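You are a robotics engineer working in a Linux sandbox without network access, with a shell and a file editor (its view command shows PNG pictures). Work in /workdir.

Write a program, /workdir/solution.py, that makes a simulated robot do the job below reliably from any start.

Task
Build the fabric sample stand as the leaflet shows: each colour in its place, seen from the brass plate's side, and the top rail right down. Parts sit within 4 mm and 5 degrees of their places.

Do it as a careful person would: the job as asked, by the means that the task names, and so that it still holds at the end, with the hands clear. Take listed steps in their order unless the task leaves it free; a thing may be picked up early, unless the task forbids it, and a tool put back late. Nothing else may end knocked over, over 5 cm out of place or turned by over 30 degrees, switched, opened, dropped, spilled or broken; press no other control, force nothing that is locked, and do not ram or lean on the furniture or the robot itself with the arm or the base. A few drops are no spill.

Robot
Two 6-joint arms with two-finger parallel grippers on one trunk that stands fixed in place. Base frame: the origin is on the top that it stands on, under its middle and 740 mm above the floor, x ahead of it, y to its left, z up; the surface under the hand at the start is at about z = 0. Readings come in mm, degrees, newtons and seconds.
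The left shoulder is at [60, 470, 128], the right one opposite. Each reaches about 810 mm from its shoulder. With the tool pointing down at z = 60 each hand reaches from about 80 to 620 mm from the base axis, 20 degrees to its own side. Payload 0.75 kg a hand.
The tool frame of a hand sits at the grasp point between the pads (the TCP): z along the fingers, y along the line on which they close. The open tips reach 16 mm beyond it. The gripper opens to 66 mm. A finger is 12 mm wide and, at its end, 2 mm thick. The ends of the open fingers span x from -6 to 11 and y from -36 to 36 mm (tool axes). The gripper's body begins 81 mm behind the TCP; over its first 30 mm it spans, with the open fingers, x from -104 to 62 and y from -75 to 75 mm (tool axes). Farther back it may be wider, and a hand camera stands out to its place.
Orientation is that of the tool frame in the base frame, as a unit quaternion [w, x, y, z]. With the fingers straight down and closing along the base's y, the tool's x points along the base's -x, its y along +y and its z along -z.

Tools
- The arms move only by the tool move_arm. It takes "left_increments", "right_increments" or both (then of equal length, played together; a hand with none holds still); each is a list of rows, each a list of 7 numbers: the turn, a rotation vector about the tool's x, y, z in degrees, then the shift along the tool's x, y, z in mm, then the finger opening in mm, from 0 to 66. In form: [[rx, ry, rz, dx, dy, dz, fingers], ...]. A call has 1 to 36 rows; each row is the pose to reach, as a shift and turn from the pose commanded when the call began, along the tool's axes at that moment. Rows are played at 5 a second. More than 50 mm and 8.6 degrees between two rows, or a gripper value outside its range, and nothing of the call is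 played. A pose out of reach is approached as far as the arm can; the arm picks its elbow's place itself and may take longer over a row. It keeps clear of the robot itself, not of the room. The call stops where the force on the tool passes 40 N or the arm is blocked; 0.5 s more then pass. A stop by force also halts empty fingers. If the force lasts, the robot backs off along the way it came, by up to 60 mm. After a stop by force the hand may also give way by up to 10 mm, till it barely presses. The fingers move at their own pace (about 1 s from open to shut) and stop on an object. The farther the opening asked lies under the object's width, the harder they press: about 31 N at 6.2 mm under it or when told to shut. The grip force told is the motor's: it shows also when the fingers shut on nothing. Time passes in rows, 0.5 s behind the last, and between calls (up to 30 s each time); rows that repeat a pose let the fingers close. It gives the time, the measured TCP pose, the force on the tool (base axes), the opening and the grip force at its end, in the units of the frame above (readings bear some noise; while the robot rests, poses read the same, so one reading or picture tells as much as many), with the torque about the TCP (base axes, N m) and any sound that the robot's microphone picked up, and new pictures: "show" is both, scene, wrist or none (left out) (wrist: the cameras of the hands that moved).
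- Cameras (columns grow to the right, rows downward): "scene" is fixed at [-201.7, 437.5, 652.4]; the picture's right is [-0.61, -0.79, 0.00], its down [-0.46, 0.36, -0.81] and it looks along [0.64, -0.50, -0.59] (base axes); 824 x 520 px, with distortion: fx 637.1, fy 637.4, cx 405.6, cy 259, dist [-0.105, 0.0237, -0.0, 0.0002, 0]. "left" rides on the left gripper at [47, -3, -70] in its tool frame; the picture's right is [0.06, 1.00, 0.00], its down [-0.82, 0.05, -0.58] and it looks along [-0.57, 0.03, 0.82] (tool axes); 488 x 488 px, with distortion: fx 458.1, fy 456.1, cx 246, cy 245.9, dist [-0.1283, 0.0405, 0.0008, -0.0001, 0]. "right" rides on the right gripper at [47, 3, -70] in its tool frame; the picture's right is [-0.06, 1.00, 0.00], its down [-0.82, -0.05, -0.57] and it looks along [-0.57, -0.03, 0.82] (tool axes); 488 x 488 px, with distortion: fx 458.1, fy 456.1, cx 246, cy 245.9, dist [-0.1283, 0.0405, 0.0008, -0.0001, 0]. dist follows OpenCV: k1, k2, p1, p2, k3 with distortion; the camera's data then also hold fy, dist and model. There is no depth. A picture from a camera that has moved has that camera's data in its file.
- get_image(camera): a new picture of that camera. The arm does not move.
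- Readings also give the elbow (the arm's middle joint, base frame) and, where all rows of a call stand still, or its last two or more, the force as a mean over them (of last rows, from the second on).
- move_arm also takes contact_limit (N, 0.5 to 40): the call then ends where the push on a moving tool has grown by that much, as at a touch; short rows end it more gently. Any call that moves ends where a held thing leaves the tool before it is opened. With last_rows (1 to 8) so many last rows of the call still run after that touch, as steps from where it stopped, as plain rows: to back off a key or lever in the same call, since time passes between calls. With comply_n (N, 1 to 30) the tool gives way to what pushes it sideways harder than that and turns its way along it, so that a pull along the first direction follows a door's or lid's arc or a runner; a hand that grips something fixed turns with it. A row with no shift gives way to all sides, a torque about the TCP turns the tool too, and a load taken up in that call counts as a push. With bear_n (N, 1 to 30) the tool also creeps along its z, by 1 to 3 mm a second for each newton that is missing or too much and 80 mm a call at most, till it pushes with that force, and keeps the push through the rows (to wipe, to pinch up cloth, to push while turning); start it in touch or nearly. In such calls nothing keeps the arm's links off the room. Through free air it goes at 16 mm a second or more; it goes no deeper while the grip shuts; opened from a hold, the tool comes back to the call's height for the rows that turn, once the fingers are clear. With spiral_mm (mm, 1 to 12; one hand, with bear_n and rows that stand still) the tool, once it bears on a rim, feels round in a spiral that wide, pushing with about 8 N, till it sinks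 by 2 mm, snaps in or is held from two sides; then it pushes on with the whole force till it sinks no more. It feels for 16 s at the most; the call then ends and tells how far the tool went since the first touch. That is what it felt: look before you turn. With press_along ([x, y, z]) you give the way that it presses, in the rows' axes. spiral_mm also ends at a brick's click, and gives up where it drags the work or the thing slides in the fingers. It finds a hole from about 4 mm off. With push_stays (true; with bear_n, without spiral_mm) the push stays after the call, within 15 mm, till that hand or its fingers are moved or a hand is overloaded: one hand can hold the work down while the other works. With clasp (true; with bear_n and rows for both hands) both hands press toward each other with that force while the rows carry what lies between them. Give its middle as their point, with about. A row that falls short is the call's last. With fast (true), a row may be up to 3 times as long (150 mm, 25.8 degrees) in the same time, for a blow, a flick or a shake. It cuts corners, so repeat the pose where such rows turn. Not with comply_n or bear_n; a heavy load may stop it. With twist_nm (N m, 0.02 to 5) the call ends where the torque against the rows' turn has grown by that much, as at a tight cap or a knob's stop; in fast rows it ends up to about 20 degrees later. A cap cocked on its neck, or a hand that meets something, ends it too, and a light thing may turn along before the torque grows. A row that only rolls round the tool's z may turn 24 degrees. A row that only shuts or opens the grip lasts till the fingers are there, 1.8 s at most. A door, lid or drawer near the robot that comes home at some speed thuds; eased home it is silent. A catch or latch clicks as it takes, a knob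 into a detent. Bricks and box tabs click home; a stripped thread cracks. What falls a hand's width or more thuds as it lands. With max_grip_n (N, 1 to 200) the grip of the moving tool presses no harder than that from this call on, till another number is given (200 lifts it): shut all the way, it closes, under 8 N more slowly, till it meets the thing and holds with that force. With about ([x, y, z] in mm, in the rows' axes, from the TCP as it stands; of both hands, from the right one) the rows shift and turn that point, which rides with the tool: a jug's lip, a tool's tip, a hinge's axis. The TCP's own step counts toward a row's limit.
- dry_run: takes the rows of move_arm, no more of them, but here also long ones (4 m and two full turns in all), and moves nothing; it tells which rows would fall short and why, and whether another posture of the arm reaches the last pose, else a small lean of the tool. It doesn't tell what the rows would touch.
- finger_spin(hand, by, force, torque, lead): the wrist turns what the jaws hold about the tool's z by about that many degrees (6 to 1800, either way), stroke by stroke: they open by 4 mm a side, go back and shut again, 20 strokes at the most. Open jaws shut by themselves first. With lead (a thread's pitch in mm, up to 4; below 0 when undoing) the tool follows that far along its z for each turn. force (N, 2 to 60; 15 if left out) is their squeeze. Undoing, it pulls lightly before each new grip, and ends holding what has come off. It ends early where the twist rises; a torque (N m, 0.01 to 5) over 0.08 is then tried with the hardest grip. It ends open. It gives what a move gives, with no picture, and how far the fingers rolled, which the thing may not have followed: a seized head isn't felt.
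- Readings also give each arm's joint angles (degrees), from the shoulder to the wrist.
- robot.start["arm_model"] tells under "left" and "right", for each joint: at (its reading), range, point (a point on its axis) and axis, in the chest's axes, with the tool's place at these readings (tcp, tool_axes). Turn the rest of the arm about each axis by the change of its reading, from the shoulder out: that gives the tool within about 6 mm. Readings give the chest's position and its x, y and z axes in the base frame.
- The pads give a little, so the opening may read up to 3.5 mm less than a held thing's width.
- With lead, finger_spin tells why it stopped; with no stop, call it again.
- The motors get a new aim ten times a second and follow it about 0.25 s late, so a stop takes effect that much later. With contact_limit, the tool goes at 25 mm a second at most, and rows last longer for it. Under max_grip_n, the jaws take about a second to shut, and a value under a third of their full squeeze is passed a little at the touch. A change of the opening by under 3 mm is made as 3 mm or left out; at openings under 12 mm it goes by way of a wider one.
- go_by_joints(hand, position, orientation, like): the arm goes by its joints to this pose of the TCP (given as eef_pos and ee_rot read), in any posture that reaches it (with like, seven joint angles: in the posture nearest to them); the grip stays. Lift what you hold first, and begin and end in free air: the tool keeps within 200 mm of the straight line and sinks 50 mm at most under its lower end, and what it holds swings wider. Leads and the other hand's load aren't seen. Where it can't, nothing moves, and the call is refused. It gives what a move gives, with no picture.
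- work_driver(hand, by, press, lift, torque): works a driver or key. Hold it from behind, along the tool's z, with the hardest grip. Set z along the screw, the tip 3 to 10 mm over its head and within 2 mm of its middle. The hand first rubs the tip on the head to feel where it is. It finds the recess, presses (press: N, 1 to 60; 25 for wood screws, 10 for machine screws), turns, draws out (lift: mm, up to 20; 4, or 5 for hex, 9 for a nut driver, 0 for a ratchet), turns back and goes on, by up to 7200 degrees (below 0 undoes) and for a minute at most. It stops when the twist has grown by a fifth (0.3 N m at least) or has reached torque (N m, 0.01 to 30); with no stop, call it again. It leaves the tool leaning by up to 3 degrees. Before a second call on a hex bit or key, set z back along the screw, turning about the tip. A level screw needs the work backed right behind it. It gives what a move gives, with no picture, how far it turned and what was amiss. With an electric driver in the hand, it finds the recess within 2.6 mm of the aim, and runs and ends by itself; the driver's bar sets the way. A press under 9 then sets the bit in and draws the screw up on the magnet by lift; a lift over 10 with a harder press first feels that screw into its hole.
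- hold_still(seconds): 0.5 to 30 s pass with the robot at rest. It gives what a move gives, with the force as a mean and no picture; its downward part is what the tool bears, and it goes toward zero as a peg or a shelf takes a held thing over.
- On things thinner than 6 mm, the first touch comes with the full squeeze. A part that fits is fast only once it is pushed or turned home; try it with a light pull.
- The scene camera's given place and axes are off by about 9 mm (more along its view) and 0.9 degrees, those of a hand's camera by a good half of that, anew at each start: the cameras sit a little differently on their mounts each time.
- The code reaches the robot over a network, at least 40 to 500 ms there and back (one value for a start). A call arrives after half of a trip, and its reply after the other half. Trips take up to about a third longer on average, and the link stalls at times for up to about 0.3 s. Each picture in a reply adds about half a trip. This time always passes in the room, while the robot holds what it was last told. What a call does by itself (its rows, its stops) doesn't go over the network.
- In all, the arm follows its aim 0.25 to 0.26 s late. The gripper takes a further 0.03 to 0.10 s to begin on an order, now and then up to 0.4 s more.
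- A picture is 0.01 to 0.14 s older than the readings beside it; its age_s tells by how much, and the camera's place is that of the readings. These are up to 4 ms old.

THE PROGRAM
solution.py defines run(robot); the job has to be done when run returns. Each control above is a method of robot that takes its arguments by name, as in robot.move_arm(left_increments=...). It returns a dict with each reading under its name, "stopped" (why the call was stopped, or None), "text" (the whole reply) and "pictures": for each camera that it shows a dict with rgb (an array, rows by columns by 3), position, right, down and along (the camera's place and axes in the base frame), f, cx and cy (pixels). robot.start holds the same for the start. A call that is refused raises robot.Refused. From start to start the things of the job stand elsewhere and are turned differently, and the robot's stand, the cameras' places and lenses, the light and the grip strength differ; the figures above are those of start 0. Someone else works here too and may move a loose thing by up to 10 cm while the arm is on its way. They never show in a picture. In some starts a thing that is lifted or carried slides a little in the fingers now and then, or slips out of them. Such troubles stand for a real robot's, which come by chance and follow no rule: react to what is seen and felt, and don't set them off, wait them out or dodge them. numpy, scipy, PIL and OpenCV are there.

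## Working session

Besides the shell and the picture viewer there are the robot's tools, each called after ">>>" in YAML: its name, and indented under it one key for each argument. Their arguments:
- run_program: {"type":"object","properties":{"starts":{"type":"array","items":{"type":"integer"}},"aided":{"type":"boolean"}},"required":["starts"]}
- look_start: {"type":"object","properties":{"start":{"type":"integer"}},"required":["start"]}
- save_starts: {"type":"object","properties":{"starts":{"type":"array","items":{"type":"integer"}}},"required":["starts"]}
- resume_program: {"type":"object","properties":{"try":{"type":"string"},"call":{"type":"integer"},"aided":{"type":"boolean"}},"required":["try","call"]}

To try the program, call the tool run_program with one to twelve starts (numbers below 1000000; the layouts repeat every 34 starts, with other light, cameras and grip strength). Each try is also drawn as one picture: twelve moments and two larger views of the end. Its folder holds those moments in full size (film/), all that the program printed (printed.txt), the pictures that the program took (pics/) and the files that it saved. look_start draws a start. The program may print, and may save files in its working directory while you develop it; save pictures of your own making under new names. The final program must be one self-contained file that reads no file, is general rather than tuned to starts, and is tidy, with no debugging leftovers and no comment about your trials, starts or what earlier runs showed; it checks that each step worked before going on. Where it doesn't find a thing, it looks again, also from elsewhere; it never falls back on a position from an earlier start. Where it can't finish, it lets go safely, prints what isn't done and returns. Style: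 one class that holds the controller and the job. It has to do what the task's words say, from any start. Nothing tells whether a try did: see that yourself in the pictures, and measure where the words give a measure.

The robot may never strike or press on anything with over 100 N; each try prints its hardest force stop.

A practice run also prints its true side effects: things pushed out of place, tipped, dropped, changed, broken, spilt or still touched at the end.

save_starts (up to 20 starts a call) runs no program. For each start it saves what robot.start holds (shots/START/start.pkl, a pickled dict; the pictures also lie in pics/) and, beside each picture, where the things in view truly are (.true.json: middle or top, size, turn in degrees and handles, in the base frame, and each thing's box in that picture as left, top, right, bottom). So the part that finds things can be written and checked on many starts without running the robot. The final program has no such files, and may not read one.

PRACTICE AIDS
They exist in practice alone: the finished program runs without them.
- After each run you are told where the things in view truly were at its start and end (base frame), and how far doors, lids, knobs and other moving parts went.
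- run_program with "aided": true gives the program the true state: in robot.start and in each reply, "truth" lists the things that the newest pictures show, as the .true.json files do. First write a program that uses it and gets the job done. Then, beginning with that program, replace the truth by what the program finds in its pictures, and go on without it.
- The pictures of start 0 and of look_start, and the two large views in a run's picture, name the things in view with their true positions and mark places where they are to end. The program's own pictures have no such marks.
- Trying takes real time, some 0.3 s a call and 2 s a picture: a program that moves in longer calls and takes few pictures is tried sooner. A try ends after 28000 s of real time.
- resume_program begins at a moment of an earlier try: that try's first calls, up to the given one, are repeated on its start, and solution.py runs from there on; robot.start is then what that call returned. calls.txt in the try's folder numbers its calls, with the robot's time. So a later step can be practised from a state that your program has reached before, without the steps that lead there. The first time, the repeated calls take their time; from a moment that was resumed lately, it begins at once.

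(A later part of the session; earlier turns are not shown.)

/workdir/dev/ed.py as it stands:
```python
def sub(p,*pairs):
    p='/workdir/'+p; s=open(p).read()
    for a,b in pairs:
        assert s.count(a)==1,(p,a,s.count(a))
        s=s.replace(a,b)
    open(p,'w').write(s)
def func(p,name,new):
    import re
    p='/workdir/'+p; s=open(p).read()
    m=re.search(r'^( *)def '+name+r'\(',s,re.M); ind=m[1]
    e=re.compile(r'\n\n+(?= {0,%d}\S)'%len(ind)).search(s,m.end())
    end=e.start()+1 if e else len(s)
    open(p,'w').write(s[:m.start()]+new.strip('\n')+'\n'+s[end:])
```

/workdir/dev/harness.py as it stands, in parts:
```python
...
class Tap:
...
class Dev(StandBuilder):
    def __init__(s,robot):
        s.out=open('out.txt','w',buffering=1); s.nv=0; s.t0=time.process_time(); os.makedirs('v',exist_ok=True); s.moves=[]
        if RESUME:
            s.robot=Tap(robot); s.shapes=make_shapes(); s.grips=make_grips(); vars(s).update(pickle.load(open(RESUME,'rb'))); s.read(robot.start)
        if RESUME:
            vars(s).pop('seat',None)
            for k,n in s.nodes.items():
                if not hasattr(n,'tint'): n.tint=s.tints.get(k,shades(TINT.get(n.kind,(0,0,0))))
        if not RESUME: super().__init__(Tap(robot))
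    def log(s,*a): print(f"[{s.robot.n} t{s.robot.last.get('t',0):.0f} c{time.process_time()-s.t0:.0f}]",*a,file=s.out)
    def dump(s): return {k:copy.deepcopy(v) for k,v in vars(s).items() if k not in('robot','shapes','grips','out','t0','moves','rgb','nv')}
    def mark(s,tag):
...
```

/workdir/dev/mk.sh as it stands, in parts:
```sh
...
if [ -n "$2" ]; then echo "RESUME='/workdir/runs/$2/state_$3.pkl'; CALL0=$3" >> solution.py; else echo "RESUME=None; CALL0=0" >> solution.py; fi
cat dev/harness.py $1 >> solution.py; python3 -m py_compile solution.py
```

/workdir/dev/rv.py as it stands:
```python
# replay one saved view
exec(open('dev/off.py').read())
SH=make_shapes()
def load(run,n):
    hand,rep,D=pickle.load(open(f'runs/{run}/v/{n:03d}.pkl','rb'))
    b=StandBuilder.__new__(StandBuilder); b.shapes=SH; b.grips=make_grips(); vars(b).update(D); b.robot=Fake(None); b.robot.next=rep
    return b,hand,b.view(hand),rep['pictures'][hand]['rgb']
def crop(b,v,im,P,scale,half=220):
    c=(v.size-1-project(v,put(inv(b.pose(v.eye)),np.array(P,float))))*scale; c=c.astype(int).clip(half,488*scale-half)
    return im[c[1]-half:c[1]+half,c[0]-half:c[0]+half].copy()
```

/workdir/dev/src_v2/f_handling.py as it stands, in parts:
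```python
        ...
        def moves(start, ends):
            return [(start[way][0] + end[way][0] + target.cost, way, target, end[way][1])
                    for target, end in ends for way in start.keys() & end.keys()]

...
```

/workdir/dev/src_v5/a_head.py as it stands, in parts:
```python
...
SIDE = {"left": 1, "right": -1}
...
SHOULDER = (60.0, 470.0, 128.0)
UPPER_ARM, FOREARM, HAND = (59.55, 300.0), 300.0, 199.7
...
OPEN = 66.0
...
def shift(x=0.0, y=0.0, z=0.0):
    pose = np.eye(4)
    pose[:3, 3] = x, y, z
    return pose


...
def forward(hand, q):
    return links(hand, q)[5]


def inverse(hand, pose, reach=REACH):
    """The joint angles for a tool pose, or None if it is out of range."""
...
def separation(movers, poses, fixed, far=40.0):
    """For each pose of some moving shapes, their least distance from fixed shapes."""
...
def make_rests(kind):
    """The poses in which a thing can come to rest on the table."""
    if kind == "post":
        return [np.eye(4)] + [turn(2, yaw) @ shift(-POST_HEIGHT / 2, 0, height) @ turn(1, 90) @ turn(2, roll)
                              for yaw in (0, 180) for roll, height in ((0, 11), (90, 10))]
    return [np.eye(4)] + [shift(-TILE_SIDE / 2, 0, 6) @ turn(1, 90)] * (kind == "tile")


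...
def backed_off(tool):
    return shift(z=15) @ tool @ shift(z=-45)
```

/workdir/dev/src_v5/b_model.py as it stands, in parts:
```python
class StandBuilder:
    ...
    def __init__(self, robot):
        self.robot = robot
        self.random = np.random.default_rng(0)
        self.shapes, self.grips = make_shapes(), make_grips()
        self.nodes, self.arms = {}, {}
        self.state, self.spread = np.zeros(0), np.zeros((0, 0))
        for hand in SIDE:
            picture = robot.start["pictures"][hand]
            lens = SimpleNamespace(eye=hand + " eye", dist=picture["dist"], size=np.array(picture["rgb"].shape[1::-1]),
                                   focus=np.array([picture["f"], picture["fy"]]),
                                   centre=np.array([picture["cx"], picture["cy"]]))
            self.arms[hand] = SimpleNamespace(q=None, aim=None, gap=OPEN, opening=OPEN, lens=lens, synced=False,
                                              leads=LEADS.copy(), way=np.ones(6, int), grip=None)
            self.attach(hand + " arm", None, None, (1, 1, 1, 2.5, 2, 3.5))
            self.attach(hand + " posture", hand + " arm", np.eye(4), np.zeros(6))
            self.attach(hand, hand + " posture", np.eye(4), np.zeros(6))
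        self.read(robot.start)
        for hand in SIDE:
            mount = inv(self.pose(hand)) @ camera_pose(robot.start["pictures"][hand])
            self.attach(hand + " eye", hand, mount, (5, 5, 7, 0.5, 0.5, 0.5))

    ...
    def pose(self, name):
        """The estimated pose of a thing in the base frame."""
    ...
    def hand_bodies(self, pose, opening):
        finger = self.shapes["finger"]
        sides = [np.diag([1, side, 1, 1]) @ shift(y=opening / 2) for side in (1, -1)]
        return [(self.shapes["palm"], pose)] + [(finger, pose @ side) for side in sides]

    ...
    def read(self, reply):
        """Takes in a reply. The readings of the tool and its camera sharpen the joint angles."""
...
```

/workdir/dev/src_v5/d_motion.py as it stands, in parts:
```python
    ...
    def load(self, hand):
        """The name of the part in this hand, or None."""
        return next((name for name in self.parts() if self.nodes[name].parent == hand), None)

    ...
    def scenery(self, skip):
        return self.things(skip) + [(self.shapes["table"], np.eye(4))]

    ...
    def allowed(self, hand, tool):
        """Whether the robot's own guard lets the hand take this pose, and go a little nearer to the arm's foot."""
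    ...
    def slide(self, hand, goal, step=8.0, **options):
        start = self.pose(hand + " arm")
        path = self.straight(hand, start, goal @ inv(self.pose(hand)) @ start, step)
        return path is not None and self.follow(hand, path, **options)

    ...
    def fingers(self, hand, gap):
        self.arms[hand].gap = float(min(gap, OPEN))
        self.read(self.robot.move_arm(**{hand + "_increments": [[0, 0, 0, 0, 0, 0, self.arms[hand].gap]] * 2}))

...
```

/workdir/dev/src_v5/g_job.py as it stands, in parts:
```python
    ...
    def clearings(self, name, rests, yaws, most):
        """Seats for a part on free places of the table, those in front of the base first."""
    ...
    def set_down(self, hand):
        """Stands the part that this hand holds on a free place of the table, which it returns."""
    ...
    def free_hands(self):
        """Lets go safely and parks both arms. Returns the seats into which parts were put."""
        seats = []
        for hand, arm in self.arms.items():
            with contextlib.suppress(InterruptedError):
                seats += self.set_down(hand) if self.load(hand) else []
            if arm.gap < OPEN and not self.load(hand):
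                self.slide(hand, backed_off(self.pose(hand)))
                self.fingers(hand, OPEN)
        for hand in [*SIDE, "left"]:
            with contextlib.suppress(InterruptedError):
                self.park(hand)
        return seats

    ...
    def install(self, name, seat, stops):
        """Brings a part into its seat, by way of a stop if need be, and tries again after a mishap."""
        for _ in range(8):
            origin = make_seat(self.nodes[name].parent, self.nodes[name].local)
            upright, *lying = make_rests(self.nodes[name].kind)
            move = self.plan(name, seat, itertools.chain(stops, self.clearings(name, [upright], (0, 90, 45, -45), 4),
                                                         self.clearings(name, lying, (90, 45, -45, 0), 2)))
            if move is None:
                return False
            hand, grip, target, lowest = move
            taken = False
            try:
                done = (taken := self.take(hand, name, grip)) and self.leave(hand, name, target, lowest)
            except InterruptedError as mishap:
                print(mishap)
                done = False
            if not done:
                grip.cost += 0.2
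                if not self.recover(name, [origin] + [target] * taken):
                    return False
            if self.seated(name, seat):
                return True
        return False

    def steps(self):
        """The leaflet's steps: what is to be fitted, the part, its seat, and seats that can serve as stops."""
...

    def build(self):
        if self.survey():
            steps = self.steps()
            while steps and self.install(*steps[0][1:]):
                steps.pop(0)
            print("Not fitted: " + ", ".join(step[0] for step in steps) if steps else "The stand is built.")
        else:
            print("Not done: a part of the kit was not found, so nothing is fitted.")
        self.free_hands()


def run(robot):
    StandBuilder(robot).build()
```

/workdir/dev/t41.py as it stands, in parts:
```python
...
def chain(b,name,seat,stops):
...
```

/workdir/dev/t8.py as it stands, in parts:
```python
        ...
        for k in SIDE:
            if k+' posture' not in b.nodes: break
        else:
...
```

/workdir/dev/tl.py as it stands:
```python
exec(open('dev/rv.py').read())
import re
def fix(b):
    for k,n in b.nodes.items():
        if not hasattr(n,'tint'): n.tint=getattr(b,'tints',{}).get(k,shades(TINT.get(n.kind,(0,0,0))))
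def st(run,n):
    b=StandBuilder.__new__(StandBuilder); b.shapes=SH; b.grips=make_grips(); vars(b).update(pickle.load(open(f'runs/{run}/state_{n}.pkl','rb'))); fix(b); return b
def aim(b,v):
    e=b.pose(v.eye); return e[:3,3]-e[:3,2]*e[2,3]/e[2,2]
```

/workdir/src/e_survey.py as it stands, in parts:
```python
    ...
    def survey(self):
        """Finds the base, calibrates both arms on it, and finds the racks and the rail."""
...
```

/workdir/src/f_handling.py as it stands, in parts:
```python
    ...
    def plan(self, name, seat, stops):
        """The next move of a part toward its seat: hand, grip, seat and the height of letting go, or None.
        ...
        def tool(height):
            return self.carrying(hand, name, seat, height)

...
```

```bash
cd /workdir; cat > /tmp/t.py <<'E'
exec(open('dev/tl.py').read())
M=pickle.load(open('runs/037_start103/moves.pkl','rb'))
for i,(h,q0,qg,q1,l,w,n) in enumerate(M):
    e=forward(h,q1)[:3,3]-forward(h,qg)[:3,3]
    if norm(e)>9:
        for j in range(i-1,i+2):
            h,q0,qg,q1,l,w,n=M[j]; p=forward(h,qg); wr=p[:3,3]-HAND*p[:3,2]-np.multiply(SHOULDER,(1,SIDE[h],1))
            print(j,h,q0.round(1),qg.round(1),(q1-qg).round(1),p[:3,3].round(),(forward(h,q1)[:3,3]-p[:3,3]).round(1),n,round(norm(wr)))
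        print()
b=st('037_start103',537); print(b.state[b.nodes['right arm'].slot], b.arms['right'].leads)
E
python3 /tmp/t.py; python3 - <<'E'
import pickle
h,r,d=pickle.load(open('/workdir/runs/037_start103/v/086.pkl','rb')); print(r['text'])
E
```

```text
138 left [ 71.8  36.8  53.6 -32.5  79.6  74.2] [ 71.8  37.9  53.6 -32.5  79.6  74.2] [-0.  -0.6 -0.1 -0.2 -0.2  0. ] [336. -31. 154.] [ 1.  -0.5  7.1] 6 565
139 left [ 71.7  37.3  53.5 -32.7  79.4  74.2] [ 71.7  38.4  53.5 -32.7  79.4  74.2] [-0.  -0.9 -0.2 -0.4 -0.1 -0.1] [338. -32. 150.] [ 1.3 -0.3 10.5] 6 565
140 left [ 71.7  37.6  53.3 -33.1  79.2  74.1] [ 72.   36.3  51.6 -32.6  81.8  73.1] [-0.   0.5 -1.   0.2  0.5 -0.4] [335. -30. 181.] [ 0.2 -1.5  0.1] 6 569

186 right [ 51.8  17.5  73.9  20.3  65.3 -42.4] [ 64.6  35.2  70.5  26.8  40.8 -42.7] [-0.1 -0.1 -0.2  0.1  0.1 -0.2] [275. 119. 105.] [0.8 0.3 2.7] 12 527
187 right [ 64.5  35.1  70.4  27.4  40.7 -43.1] [ 64.9  38.   70.1  27.7  38.4 -43.5] [ 0.  -1.9 -0.2  0.1 -0.5 -1.7] [276. 126.  81.] [ 1.6  2.9 23.3] 4 528
188 right [ 64.9  36.2  69.9  27.7  37.9 -45.2] [ 63.4  27.9  74.5  26.9  41.8 -44.6] [ 0.1 -0.   0.2 -0.  -0.5  0.4] [278.  99. 153.] [-0.2  0.8 -0.3] 8 516

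209 right [ 26.1 -33.2 109.2  -1.   94.2   6. ] [ 64.2  34.3  72.1  27.5  40.5 -44. ] [ 0.1  0.3 -0.4 -0.1  0.2  0.3] [275. 114. 105.] [-0.4  1.  -0.6] 38 522
210 right [ 64.3  34.6  71.8  27.5  40.6 -43.7] [ 64.7  36.8  72.4  28.   37.4 -44.1] [ 0.  -1.7 -0.5 -0.1 -0.2 -1.7] [276. 120.  81.] [ 1.6  3.2 22.6] 3 522
211 right [ 64.7  35.1  71.8  28.1  37.2 -46. ] [ 63.2  26.9  76.2  27.1  41.3 -45.3] [-0.   0.1  0.4  0.2 -0.1 -0.2] [277.  93. 152.] [-0.6 -0.8 -2.9] 8 511

403 right [ 53.6  20.8  70.1  -0.   89.  -36.4] [ 53.6  22.4  70.1  -0.   89.  -36.4] [-0.  -0.9 -0.1 -0.  -0.3  0. ] [336. -97. 170.] [0.5 0.3 7.4] 7 528
404 right [ 53.6  21.5  70.   -0.   88.7 -36.4] [ 53.6  22.9  70.   -0.   88.7 -36.4] [ 0.  -1.3 -0.1  0.1 -0.1  0. ] [337. -95. 166.] [-0.4  0.  11.6] 6 528
405 right [ 53.6  21.6  69.8   0.   88.6 -36.4] [ 53.7  21.2  66.8  -0.2  92.1 -36.2] [ 0.  -0.1  0.1 -0.1 -0.3 -0.2] [335. -97. 197.] [0.4 0.5 0.7] 5 536

423 right [ 53.6  20.4  70.7  -0.1  88.2 -36.4] [ 53.6  22.   70.7  -0.1  88.2 -36.4] [ 0.  -0.6 -0.1 -0.  -0.2 -0.1] [336. -96. 170.] [0.2 0.3 4.8] 7 526
424 right [ 53.6  21.4  70.6  -0.1  88.  -36.5] [ 53.6  22.9  70.6  -0.1  88.  -36.5] [ 0.2 -1.2 -0.4  0.  -0.1 -0. ] [336. -95. 164.] [-0.7  1.4 11.4] 6 526
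425 right [ 53.8  21.7  70.3  -0.1  87.9 -36.5] [ 53.8  21.   67.   -0.3  91.9 -36.2] [ 0.  -0.   0.1 -0.  -0.1 -0. ] [335. -97. 198.] [-0.1  0.1 -0.5] 6 536

[-1.52 -0.55  0.2   4.97  0.18  2.7 ] [[-0.19 -0.57 -0.65 -0.08  0.14  0.15]
 [ 0.12  0.63 -0.26  0.28  0.42  0.4 ]]
t: 904.4
left_eef_pos: [251.3, 375.1, 289.3]
left_ee_rot: [0.097, 0.192, 0.976, -0.023]
left_ft_force: [5.1, -5.0, 4.2]
left_mean force: [6.03, -4.87, 4.02]
left_ft_torque: [-0.1, -0.28, 0.04]
left_opening: 65.7
left_grip_force: 0.0
left_joint angles: [26.8, -33.6, 0.0, 109.3, -0.4, 93.0, 4.4]
left_elbow: [-44.1, 523.0, 410.9]
right_eef_pos: [269.4, 120.6, 98.4]
right_ee_rot: [-0.251, 0.72, -0.613, -0.209]
right_ft_force: [-0.2, -1.9, 4.5]
right_mean force: [-0.01, -2.06, 4.36]
right_ft_torque: [-0.31, 0.09, 0.17]
right_opening: 66.1
right_grip_force: 0.0
right_joint angles: [66.0, 35.6, 0.0, 70.2, 21.9, 40.7, -45.6]
right_elbow: [151.0, -266.0, 337.1]
right joints allow a turn about the tool's z of: [220.0, -130.0]
chest position: [-0.2, 0.0, 128.1]
chest axes: [[1.0, 0.0, 0.0], [0.0, 1.0, 0.0], [0.0, 0.0, 1.0]]
```

```bash
cd /workdir; cat > /tmp/t.py <<'E'
exec(open('dev/tl.py').read())
b=st('037_start103',530); b.allowed=lambda *a:True
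name='left tile 2'
for g in b.grips['tile']:
    goal=b.pose(name)@g.tool
    if goal[1,2]>0.3 and abs(goal[1,1])<0.3:
        tools=np.array([backed_off(goal)]+[goal@shift(z=-d) for d in range(40,-1,-4)])
        print(round(math.degrees(math.acos(-goal[2,2]))),goal[:3,3].round(),separation(b.hand_bodies(np.eye(4),26),tools,b.scenery(name),20).round(1), separation(b.hand_bodies(np.eye(4),26),np.array([shift(z=h)@goal for h in range(36,-1,-4)]),b.scenery(name),20).min().round(1))
E
python3 /tmp/t.py
```

```text
20 [274. 148.  55.] [20.  20.  20.  20.  20.  18.3 17.2 17.2 14.7 13.6 13.6 11. ] 11.0
20 [274. 142.  55.] [20.  20.  20.  20.  20.  18.3 17.2 17.2 14.7 13.7 13.7 11. ] 11.0
20 [275. 132.  61.] [20.  20.  17.7 17.7 17.  17.  16.9 17.2 16.8 16.9 13.7 13.7] 13.7
30 [274. 148.  55.] [17.7 12.5 12.5 12.5 12.5 12.5 12.5 12.5 12.5 12.5 10.1 10.1] 10.1
30 [274. 142.  55.] [14.9  7.9  8.1  8.6  8.6  9.5 11.7 12.  12.3 12.3 11.  10.2] 10.2
30 [275. 132.  61.] [10.6  2.9  2.9  2.9  2.9  2.9  3.9  5.5  6.4  9.1 10.4 10.4] 10.4
40 [274. 148.  55.] [-1.6 -4.7 -1.2 -1.2  0.8  2.5  4.   6.9  9.2  9.2 10.2 10.2] 10.2
40 [274. 142.  55.] [-4.7 -8.6 -5.8 -5.8 -2.7 -0.6 -0.6  1.7  4.3  4.9  8.9  9.8] 8.9
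40 [275. 132.  61.] [ -0.6 -10.2 -10.   -9.8  -7.7  -9.6  -5.8  -4.4  -3.9   0.1   0.8   1.9] 1.9
```

```bash
cd /workdir; cat > dev/t50.py <<'E'
exec(open('dev/tl.py').read())
import glob,sys,itertools
def chk(b,name,tool,width):
    fixed=b.scenery(name); bodies=b.hand_bodies(np.eye(4),width)+b.hand_bodies(np.eye(4),width+12)[1:]
    s=separation(bodies,np.array([tool@shift(z=-d) for d in (0,11,22,34)]),fixed,20)
    return np.r_[s,separation(b.hand_bodies(np.eye(4),OPEN),backed_off(tool)[None],fixed,20)].round()
for run in sorted(glob.glob('runs/037_*'))[int(sys.argv[1])::2]:
    run=run.split('/')[1]
    marks=[int(re.match(r'\[(\d+)',l)[1]) for l in open(f'runs/{run}/out.txt') if 'MARK' in l and 'mishap' not in l][:-1]
    for k,n in enumerate(marks):
        b=st(run,n); b.allowed=lambda *a:True
        _,name,seat,stops=b.steps()[k]
        up,*ly=make_rests(b.nodes[name].kind)
        hand,grip,target,low=b.plan(name,seat,itertools.chain(stops,b.clearings(name,[up],(0,90,45,-45),4)))
        a=chk(b,name,b.pose(name)@grip.tool,grip.width); c=chk(b,name,shift(z=low)@b.pose(target.parent)@target.local@grip.tool,grip.width)
        print(run[-3:],name,hand[0],round(math.degrees(math.acos(-grip.tool[2,2]))),low,a,c,'!!' if min(a.min(),c.min())<2 or min(a[-1],c[-1])<6 else '')
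E
(python3 dev/t50.py 0 > /tmp/a0.txt &  python3 dev/t50.py 1 > /tmp/a1.txt; wait); cat /tmp/a0.txt /tmp/a1.txt > /tmp/before.txt; grep '!!' /tmp/before.txt; grep -E '^(103|150)' /tmp/before.txt
```

```text
103 left tile 2 r 40 76.0 [11.  9.  4. -1. -2.] [ 3.  6.  8. 12. 20.] !!
145 left tile 0 r 40 76.0 [11. 12. 10.  5.  4.] [ 3.  7.  9. 12. 20.] !!
140 left tile 2 r 40 76.0 [ 7.  6.  0. -4. -4.] [ 3.  7.  9. 11. 20.] !!
103 post 4 l 35 0.0 [ 7. 11. 15. 18. 17.] [20. 20. 20. 20. 20.] 
103 post 3 l 35 0.0 [ 7. 11. 14. 18. 17.] [20. 20. 20. 20. 20.] 
103 post 2 l 45 0.0 [20. 20. 20. 20. 20.] [20. 20. 20. 20. 20.] 
103 post 1 l 35 0.0 [ 6. 10. 14. 17. 17.] [20. 20. 20. 20. 20.] 
103 post 0 l 35 0.0 [20. 20. 20. 20. 20.] [20. 20. 20. 20. 20.] 
103 right tile 1 r 20 68.0 [11. 15. 18. 20. 20.] [ 4.  7. 10. 13. 20.] 
103 left tile 2 r 40 76.0 [11.  9.  4. -1. -2.] [ 3.  6.  8. 12. 20.] !!
103 left tile 0 r 30 72.0 [11. 15. 18. 20. 20.] [ 3.  7.  9. 12. 20.] 
103 right tile 3 r 0 44.0 [14. 17. 19. 20. 20.] [ 3.  7. 10. 14. 20.] 
103 left tile 3 l 20 11.0 [16. 20. 20. 20. 20.] [ 4.  7.  9. 13. 20.] 
103 right tile 2 r 10 0.0 [18. 20. 20. 20. 20.] [ 3.  6.  9. 13. 20.] 
103 right tile 0 r 0 0.0 [19. 20. 20. 20. 20.] [ 7. 10. 14. 17. 20.] 
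103 left tile 1 r 30 15.0 [18. 20. 20. 20. 20.] [ 3.  7.  9. 12. 20.] 
103 rail r 0 0.0 [ 8. 19. 20. 20. 20.] [ 4.  6. 17. 20. 20.] 
150 post 4 l 60 0.0 [20. 20. 20. 20. 20.] [20. 20. 20. 20. 20.] 
150 post 3 l 45 0.0 [20. 20. 20. 20. 20.] [20. 20. 20. 20. 20.] 
150 post 2 l 35 0.0 [20. 20. 20. 20. 20.] [20. 20. 20. 20. 20.] 
150 post 1 l 15 0.0 [20. 20. 20. 20. 20.] [20. 20. 20. 20. 20.] 
150 post 0 l 25 0.0 [20. 20. 20. 20. 20.] [20. 20. 20. 20. 20.] 
150 right tile 1 r 40 76.0 [11. 12. 14. 18. 20.] [ 3.  6.  9. 11. 20.] 
150 left tile 2 l 30 72.0 [11. 14. 18. 20. 20.] [ 3.  7.  9. 12. 20.] 
150 left tile 0 l 40 80.0 [11. 12. 15. 19. 20.] [ 5.  8. 11. 14. 20.] 
150 right tile 3 r 10 60.0 [ 3. 14. 20. 20. 20.] [ 4.  7. 10. 14. 20.] 
150 left tile 3 l 10 3.0 [13. 19. 20. 20. 20.] [ 4.  7. 10. 13. 20.] 
150 right tile 2 r 20 11.0 [18. 20. 20. 20. 20.] [ 5.  8. 10. 13. 20.] 
150 right tile 0 r 10 0.0 [17. 20. 20. 20. 20.] [ 3.  6.  9. 13. 20.] 
150 left tile 1 l 0 0.0 [12. 12. 13. 20. 20.] [20. 20. 20. 20. 20.] 
150 rail r 10 0.0 [ 7. 17. 20. 20. 20.] [ 5.  6. 15. 20. 20.] 
```

```bash
cd /workdir; cat > /tmp/e.py <<'E'
import sys; sys.path.insert(0,'dev')
from ed import *
func('src/f_handling.py','ways','''    def leeway(self, tool, grip, fixed):
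        """The free space around the hand on its slanted way between a grip and the pose backed off from it."""
        slant = np.array([tool @ shift(z=-back) for back in (18, 34)])
        return min(separation(self.hand_bodies(np.eye(4), grip.width + 14), slant, fixed, 8).min(),
                   separation(self.hand_bodies(np.eye(4), OPEN), backed_off(tool)[None], fixed, 12)[0] - 4)

    def ways(self, name, seat):
        """For each hand and grip that can serve a seat: the cost, and how low the hand can bring the part."""
        pose, fixed, found = self.pose(seat.parent) @ seat.local, self.scenery(name), {}
        heights = np.r_[np.arange(seat.rim + 20, 0, -4), 0]
        for index, grip in enumerate(self.grips[self.nodes[name].kind]):
            tools = np.array([shift(z=height) @ pose @ grip.tool for height in heights])
            hands = [hand for hand in SIDE if inverse(hand, tools[0]) is not None]
            if not hands:
                continue
            bodies = self.hand_bodies(np.eye(4), grip.width) + self.hand_bodies(np.eye(4), grip.width + 12)[1:]
            free = np.cumprod(separation(bodies, tools, fixed, 10) > 2.5).sum()
            if not free or heights[free - 1] > seat.fall or (leeway := self.leeway(tools[free - 1], grip, fixed)) < 2.5:
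                continue
            tools = np.array([tools[0], tools[free - 1], backed_off(tools[free - 1])])
            cramped = 30 - separation(bodies, tools, [(self.shapes["robot"], np.eye(4))], 30)
            price = grip.cost / 2 + heights[free - 1] / 150 + cramped.max() / 60 + (8 - leeway) / 10
            for hand in hands:
                postures = [inverse(hand, tool) for tool in tools]
                if any(q is None for q in postures):
                    continue
                if cramped.any() and not self.allowed(hand, tools[cramped.argmax()]):
                    continue
                q = np.array(postures)
                strain = np.r_[(65 - q[:, 2].min()) / 60, (q[:, 2].max() - 155) / 15, (30 - q[:, 4].min()) / 30].clip(0)
                found[hand, index] = price + strain.sum() + np.abs(q[:, (3, 5)]).sum(1).max() / 600, heights[free - 1]
        return found
''')
E
python3 /tmp/e.py; sed -n 1,40p src/f_handling.py; cat dev/rv.py | head; (python3 dev/t50.py 0 > /tmp/a0.txt &  python3 dev/t50.py 1 > /tmp/a1.txt; wait); cat /tmp/a0.txt /tmp/a1.txt > /tmp/after.txt; diff /tmp/before.txt /tmp/after.txt
```

```text
    # ------------------------------------------------------------------ handling parts

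    def leeway(self, tool, grip, fixed):
        """The free space around the hand on its slanted way between a grip and the pose backed off from it."""
        slant = np.array([tool @ shift(z=-back) for back in (18, 34)])
        return min(separation(self.hand_bodies(np.eye(4), grip.width + 14), slant, fixed, 8).min(),
                   separation(self.hand_bodies(np.eye(4), OPEN), backed_off(tool)[None], fixed, 12)[0] - 4)

    def ways(self, name, seat):
        """For each hand and grip that can serve a seat: the cost, and how low the hand can bring the part."""
        pose, fixed, found = self.pose(seat.parent) @ seat.local, self.scenery(name), {}
        heights = np.r_[np.arange(seat.rim + 20, 0, -4), 0]
        for index, grip in enumerate(self.grips[self.nodes[name].kind]):
            tools = np.array([shift(z=height) @ pose @ grip.tool for height in heights])
            hands = [hand for hand in SIDE if inverse(hand, tools[0]) is not None]
            if not hands:
                continue
            bodies = self.hand_bodies(np.eye(4), grip.width) + self.hand_bodies(np.eye(4), grip.width + 12)[1:]
            free = np.cumprod(separation(bodies, tools, fixed, 10) > 2.5).sum()
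            if not free or heights[free - 1] > seat.fall or (leeway := self.leeway(tools[free - 1], grip, fixed)) < 2.5:
                continue
            tools = np.array([tools[0], tools[free - 1], backed_off(tools[free - 1])])
            cramped = 30 - separation(bodies, tools, [(self.shapes["robot"], np.eye(4))], 30)
            price = grip.cost / 2 + heights[free - 1] / 150 + cramped.max() / 60 + (8 - leeway) / 10
            for hand in hands:
                postures = [inverse(hand, tool) for tool in tools]
                if any(q is None for q in postures):
                    continue
                if cramped.any() and not self.allowed(hand, tools[cramped.argmax()]):
                    continue
                q = np.array(postures)
                strain = np.r_[(65 - q[:, 2].min()) / 60, (q[:, 2].max() - 155) / 15, (30 - q[:, 4].min()) / 30].clip(0)
                found[hand, index] = price + strain.sum() + np.abs(q[:, (3, 5)]).sum(1).max() / 600, heights[free - 1]
        return found

    def plan(self, name, seat, stops):
        """The next move of a part toward its seat: hand, grip, seat and the height of letting go, or None.

        Where no hand can do it well in one move, the part goes by way of the stops.
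# replay one saved view
exec(open('dev/off.py').read())
SH=make_shapes()
def load(run,n):
    hand,rep,D=pickle.load(open(f'runs/{run}/v/{n:03d}.pkl','rb'))
    b=StandBuilder.__new__(StandBuilder); b.shapes=SH; b.grips=make_grips(); vars(b).update(D); b.robot=Fake(None); b.robot.next=rep
    return b,hand,b.view(hand),rep['pictures'][hand]['rgb']
def crop(b,v,im,P,scale,half=220):
    c=(v.size-1-project(v,put(inv(b.pose(v.eye)),np.array(P,float))))*scale; c=c.astype(int).clip(half,488*scale-half)
    return im[c[1]-half:c[1]+half,c[0]-half:c[0]+half].copy()
7c7
< 103 left tile 2 r 40 76.0 [11.  9.  4. -1. -2.] [ 3.  6.  8. 12. 20.] !!
---
> 103 left tile 2 r 30 72.0 [11. 13. 13. 13. 18.] [ 3.  7. 10. 12. 20.] 
50c50
< 145 left tile 0 r 40 76.0 [11. 12. 10.  5.  4.] [ 3.  7.  9. 12. 20.] !!
---
> 145 left tile 0 l 40 76.0 [11. 12. 15. 18. 20.] [ 3.  6.  8. 11. 20.] 
55c55
< 145 left tile 1 l 0 0.0 [ 5.  5.  9. 20. 20.] [20. 20. 20. 20. 20.] 
---
> 145 left tile 1 l 10 0.0 [15. 18. 20. 20. 20.] [20. 20. 20. 20. 20.] 
105c105
< 140 left tile 2 r 40 76.0 [ 7.  6.  0. -4. -4.] [ 3.  7.  9. 11. 20.] !!
---
> 140 left tile 2 l 40 80.0 [11. 13. 14. 18. 20.] [ 5.  8. 12. 14. 20.] 
```

```bash
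cd /workdir; cat > dev/anom.py <<'E'
exec(open('dev/tl.py').read())
import glob,sys
for f in sorted(glob.glob(f'runs/{sys.argv[1]}_*/moves.pkl')):
    M=pickle.load(open(f,'rb'))
    for i,(h,q0,qg,q1,l,w,n) in enumerate(M):
        p=forward(h,qg); e=forward(h,q1)[:3,3]-p[:3,3]; dip=np.abs(np.delete(qg-q0,1)).max()<1e-6
        if (norm(e)>float(sys.argv[2]) or np.abs(q1-qg).max()>1.5) and not dip: print(f[5:17],i,h,forward(h,q0)[:3,3].round(),p[:3,3].round(),e.round(1),(q1-qg).round(1),n)
E
python3 dev/anom.py 037 9 | head -70
```

```text
037_start103 159 right [ 194. -163.  352.] [232. -91. 139.] [-2.   1.8  0.3] [ 0.2  0.1  0.1 -2.2 -0.4  2.2] 32
037_start103 187 right [275. 120. 108.] [276. 126.  81.] [ 1.6  2.9 23.3] [ 0.  -1.9 -0.2  0.1 -0.5 -1.7] 4
037_start103 210 right [275. 115. 104.] [276. 120.  81.] [ 1.6  3.2 22.6] [ 0.  -1.7 -0.5 -0.1 -0.2 -1.7] 3
037_start152 103 right [  60. -132.  304.] [182. -96. 144.] [ 1.  -1.4  0.8] [-0.1 -0.3  0.  -1.8 -0.3  1.6] 48
```

```bash
cd /workdir; cat > /tmp/e.py <<'E'
import sys; sys.path.insert(0,'dev')
from ed import *
func('src/g_job.py','build','''    def build(self):
        """Does the job, tells what is left undone, and ends with the hands empty and clear."""
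        steps = [("any part of the kit",)]
        try:
            if self.survey():
                steps = self.steps()
                while steps and self.install(*steps[0][1:]):
                    steps.pop(0)
            else:
                print("A part of the kit was not found.")
        except self.mishaps as mishap:
            print(mishap)
        print("Not fitted: " + ", ".join(step[0] for step in steps) if steps else "The stand is built.")
        self.free_hands()
''')
sub('src/g_job.py',
("""            except InterruptedError as mishap:
                print(mishap)
                done""","""            except self.mishaps as mishap:
                print(mishap)
                done"""),
("""            with contextlib.suppress(InterruptedError):
                seats += self.set_down(hand) if self.load(hand) else []
            if arm.gap < OPEN and not self.load(hand):
                self.slide(hand, backed_off(self.pose(hand)))
                self.fingers(hand, OPEN)
        for hand in [*SIDE, "left"]:
            with contextlib.suppress(InterruptedError):
""","""            with contextlib.suppress(*self.mishaps):
                seats += self.set_down(hand) if self.load(hand) else []
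            if arm.gap < OPEN and not self.load(hand):
                with contextlib.suppress(*self.mishaps):
                    self.slide(hand, backed_off(self.pose(hand)))
                    self.fingers(hand, OPEN)
        for hand in [*SIDE, "left"]:
            with contextlib.suppress(*self.mishaps):
"""))
sub('src/b_model.py',("""        self.robot = robot
""","""        self.robot, self.mishaps = robot, (InterruptedError, robot.Refused)
""")) if 'self.robot = robot' in open('src/b_model.py').read() else print('not in b')
E
python3 /tmp/e.py; grep -n 'mishaps' src/*.py; tail -22 src/g_job.py; cat dev/off.py
```

```text
src/b_model.py:7:        self.robot, self.mishaps = robot, (InterruptedError, robot.Refused)
src/g_job.py:2:    # ------------------------------------------------------------------ mishaps
src/g_job.py:30:            with contextlib.suppress(*self.mishaps):
src/g_job.py:33:                with contextlib.suppress(*self.mishaps):
src/g_job.py:37:            with contextlib.suppress(*self.mishaps):
src/g_job.py:101:            except self.mishaps as mishap:
src/g_job.py:135:        except self.mishaps as mishap:
            seat = make_seat("base", shift(0, PITCH * (1.5 - k % 4), floor), top - floor, top - floor - 25)
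            steps.append((f"the {colours[k]} tile", names[tile], seat, []))
        return steps + [("the rail", "rail", make_seat("base", shift(z=top - RAIL_POCKET), RAIL_POCKET), [])]

    def build(self):
        """Does the job, tells what is left undone, and ends with the hands empty and clear."""
        steps = [("any part of the kit",)]
        try:
            if self.survey():
                steps = self.steps()
                while steps and self.install(*steps[0][1:]):
                    steps.pop(0)
            else:
                print("A part of the kit was not found.")
        except self.mishaps as mishap:
            print(mishap)
        print("Not fitted: " + ", ".join(step[0] for step in steps) if steps else "The stand is built.")
        self.free_hands()


def run(robot):
    StandBuilder(robot).build()
import sys,pickle,time,glob,json
sys.path.insert(0,'dev'); from logsheet import grid as sheet
src=''.join(open(f).read() for f in sorted(glob.glob('src/[a-z]_*.py')))
exec(compile(src,'core','exec'),globals()); open('dev/core_cat.py','w').write(src)
np.set_printoptions(suppress=True,linewidth=200,precision=2)
class Fake:
    def __init__(s,start): s.start=start; s.next=None
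    def move_arm(s,**kw): return s.next
    def set(s,q,r,gap={}):
        s.next=dict(r)
        for h in SIDE:
            m=forward(h,q[h]); s.next.update({h+'_eef_pos':m[:3,3],h+'_ee_rot':np.roll(Rotation.from_matrix(m[:3,:3]).as_quat(),1),h+'_joint angles':np.insert(q[h],2,0),h+'_opening':gap.get(h,66)})
def draw(b,view,names,rgb,scale=1,text=''):
    im=cv2.resize(rgb[:,:,::-1],None,fx=scale,fy=scale,interpolation=cv2.INTER_CUBIC)
    s=b.outline(view,names)
    if len(s.owner):
        _,px,n,_=b.linearise(view,s); t,f=b.edges_near(view,px,n,2); g=f&(norm(t-px,axis=1)<1)
        for p,k,r in zip(px,g,s.rim): cv2.circle(im,tuple(int(v) for v in ((p+.5)*scale-.5)*16),18,((0,255,0) if r else (255,255,0)) if k else ((0,0,255) if r else (255,0,255)),-1,cv2.LINE_AA,4)
    im=im[::-1,::-1].copy(); cv2.putText(im,text,(5,22),0,0.7,(0,0,255),2); return im
def wire(b,view,bodies,rgb,scale=2,gamma=0.6):
    im=cv2.resize((255*(rgb[:,:,::-1]/255.)**gamma).astype(np.uint8),None,fx=scale,fy=scale,interpolation=cv2.INTER_CUBIC)
    for sh,pose in bodies:
        P=np.vstack([sh.points+sh.along*k*sh.step/4 for k in(-2,-1,0,1)]); P=put(inv(b.pose(view.eye))@pose,P); P=P[P[:,2]>5]
        for p in project(view,P): cv2.circle(im,tuple(int(v) for v in ((p+.5)*scale-.5)*16),10,(0,255,0),-1,cv2.LINE_AA,4)
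    return im[::-1,::-1].copy()
```

```bash
cd /workdir; cat > /tmp/e.py <<'E'
import sys; sys.path.insert(0,'dev')
from ed import *
func('src/g_job.py','build','''    def build(self):
        """Does the job, ends with the hands empty and clear, and tells what is left undone."""
        undone = ["the posts", "the tiles", "the rail"]
        try:
            if self.survey():
                steps = self.steps()
                undone = [label for label, *_ in steps]
                for label, name, seat, stops in steps:
                    if not self.install(name, seat, stops):
                        break
                    undone.remove(label)
            else:
                print("A part of the kit was not found.")
        except self.mishaps as mishap:
            print(mishap)
        self.free_hands()
        print("Not fitted: " + ", ".join(undone) if undone else "The stand is built.")
''')
sub('dev/harness.py',("'robot','shapes','grips','out'","'robot','mishaps','shapes','grips','out'"),("s.robot=Tap(robot); s.shapes","s.robot=Tap(robot); s.mishaps=(InterruptedError,robot.Refused); s.shapes"))
sub('dev/off.py',("class Fake:\n","class Fake:\n    class Refused(Exception): pass\n"))
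E
python3 /tmp/e.py; tail -24 src/g_job.py; dev/mk.sh dev/s5.py
```

```text
            steps.append((f"the {colours[k]} tile", names[tile], seat, []))
        return steps + [("the rail", "rail", make_seat("base", shift(z=top - RAIL_POCKET), RAIL_POCKET), [])]

    def build(self):
        """Does the job, ends with the hands empty and clear, and tells what is left undone."""
        undone = ["the posts", "the tiles", "the rail"]
        try:
            if self.survey():
                steps = self.steps()
                undone = [label for label, *_ in steps]
                for label, name, seat, stops in steps:
                    if not self.install(name, seat, stops):
                        break
                    undone.remove(label)
            else:
                print("A part of the kit was not found.")
        except self.mishaps as mishap:
            print(mishap)
        self.free_hands()
        print("Not fitted: " + ", ".join(undone) if undone else "The stand is built.")


def run(robot):
    StandBuilder(robot).build()
```

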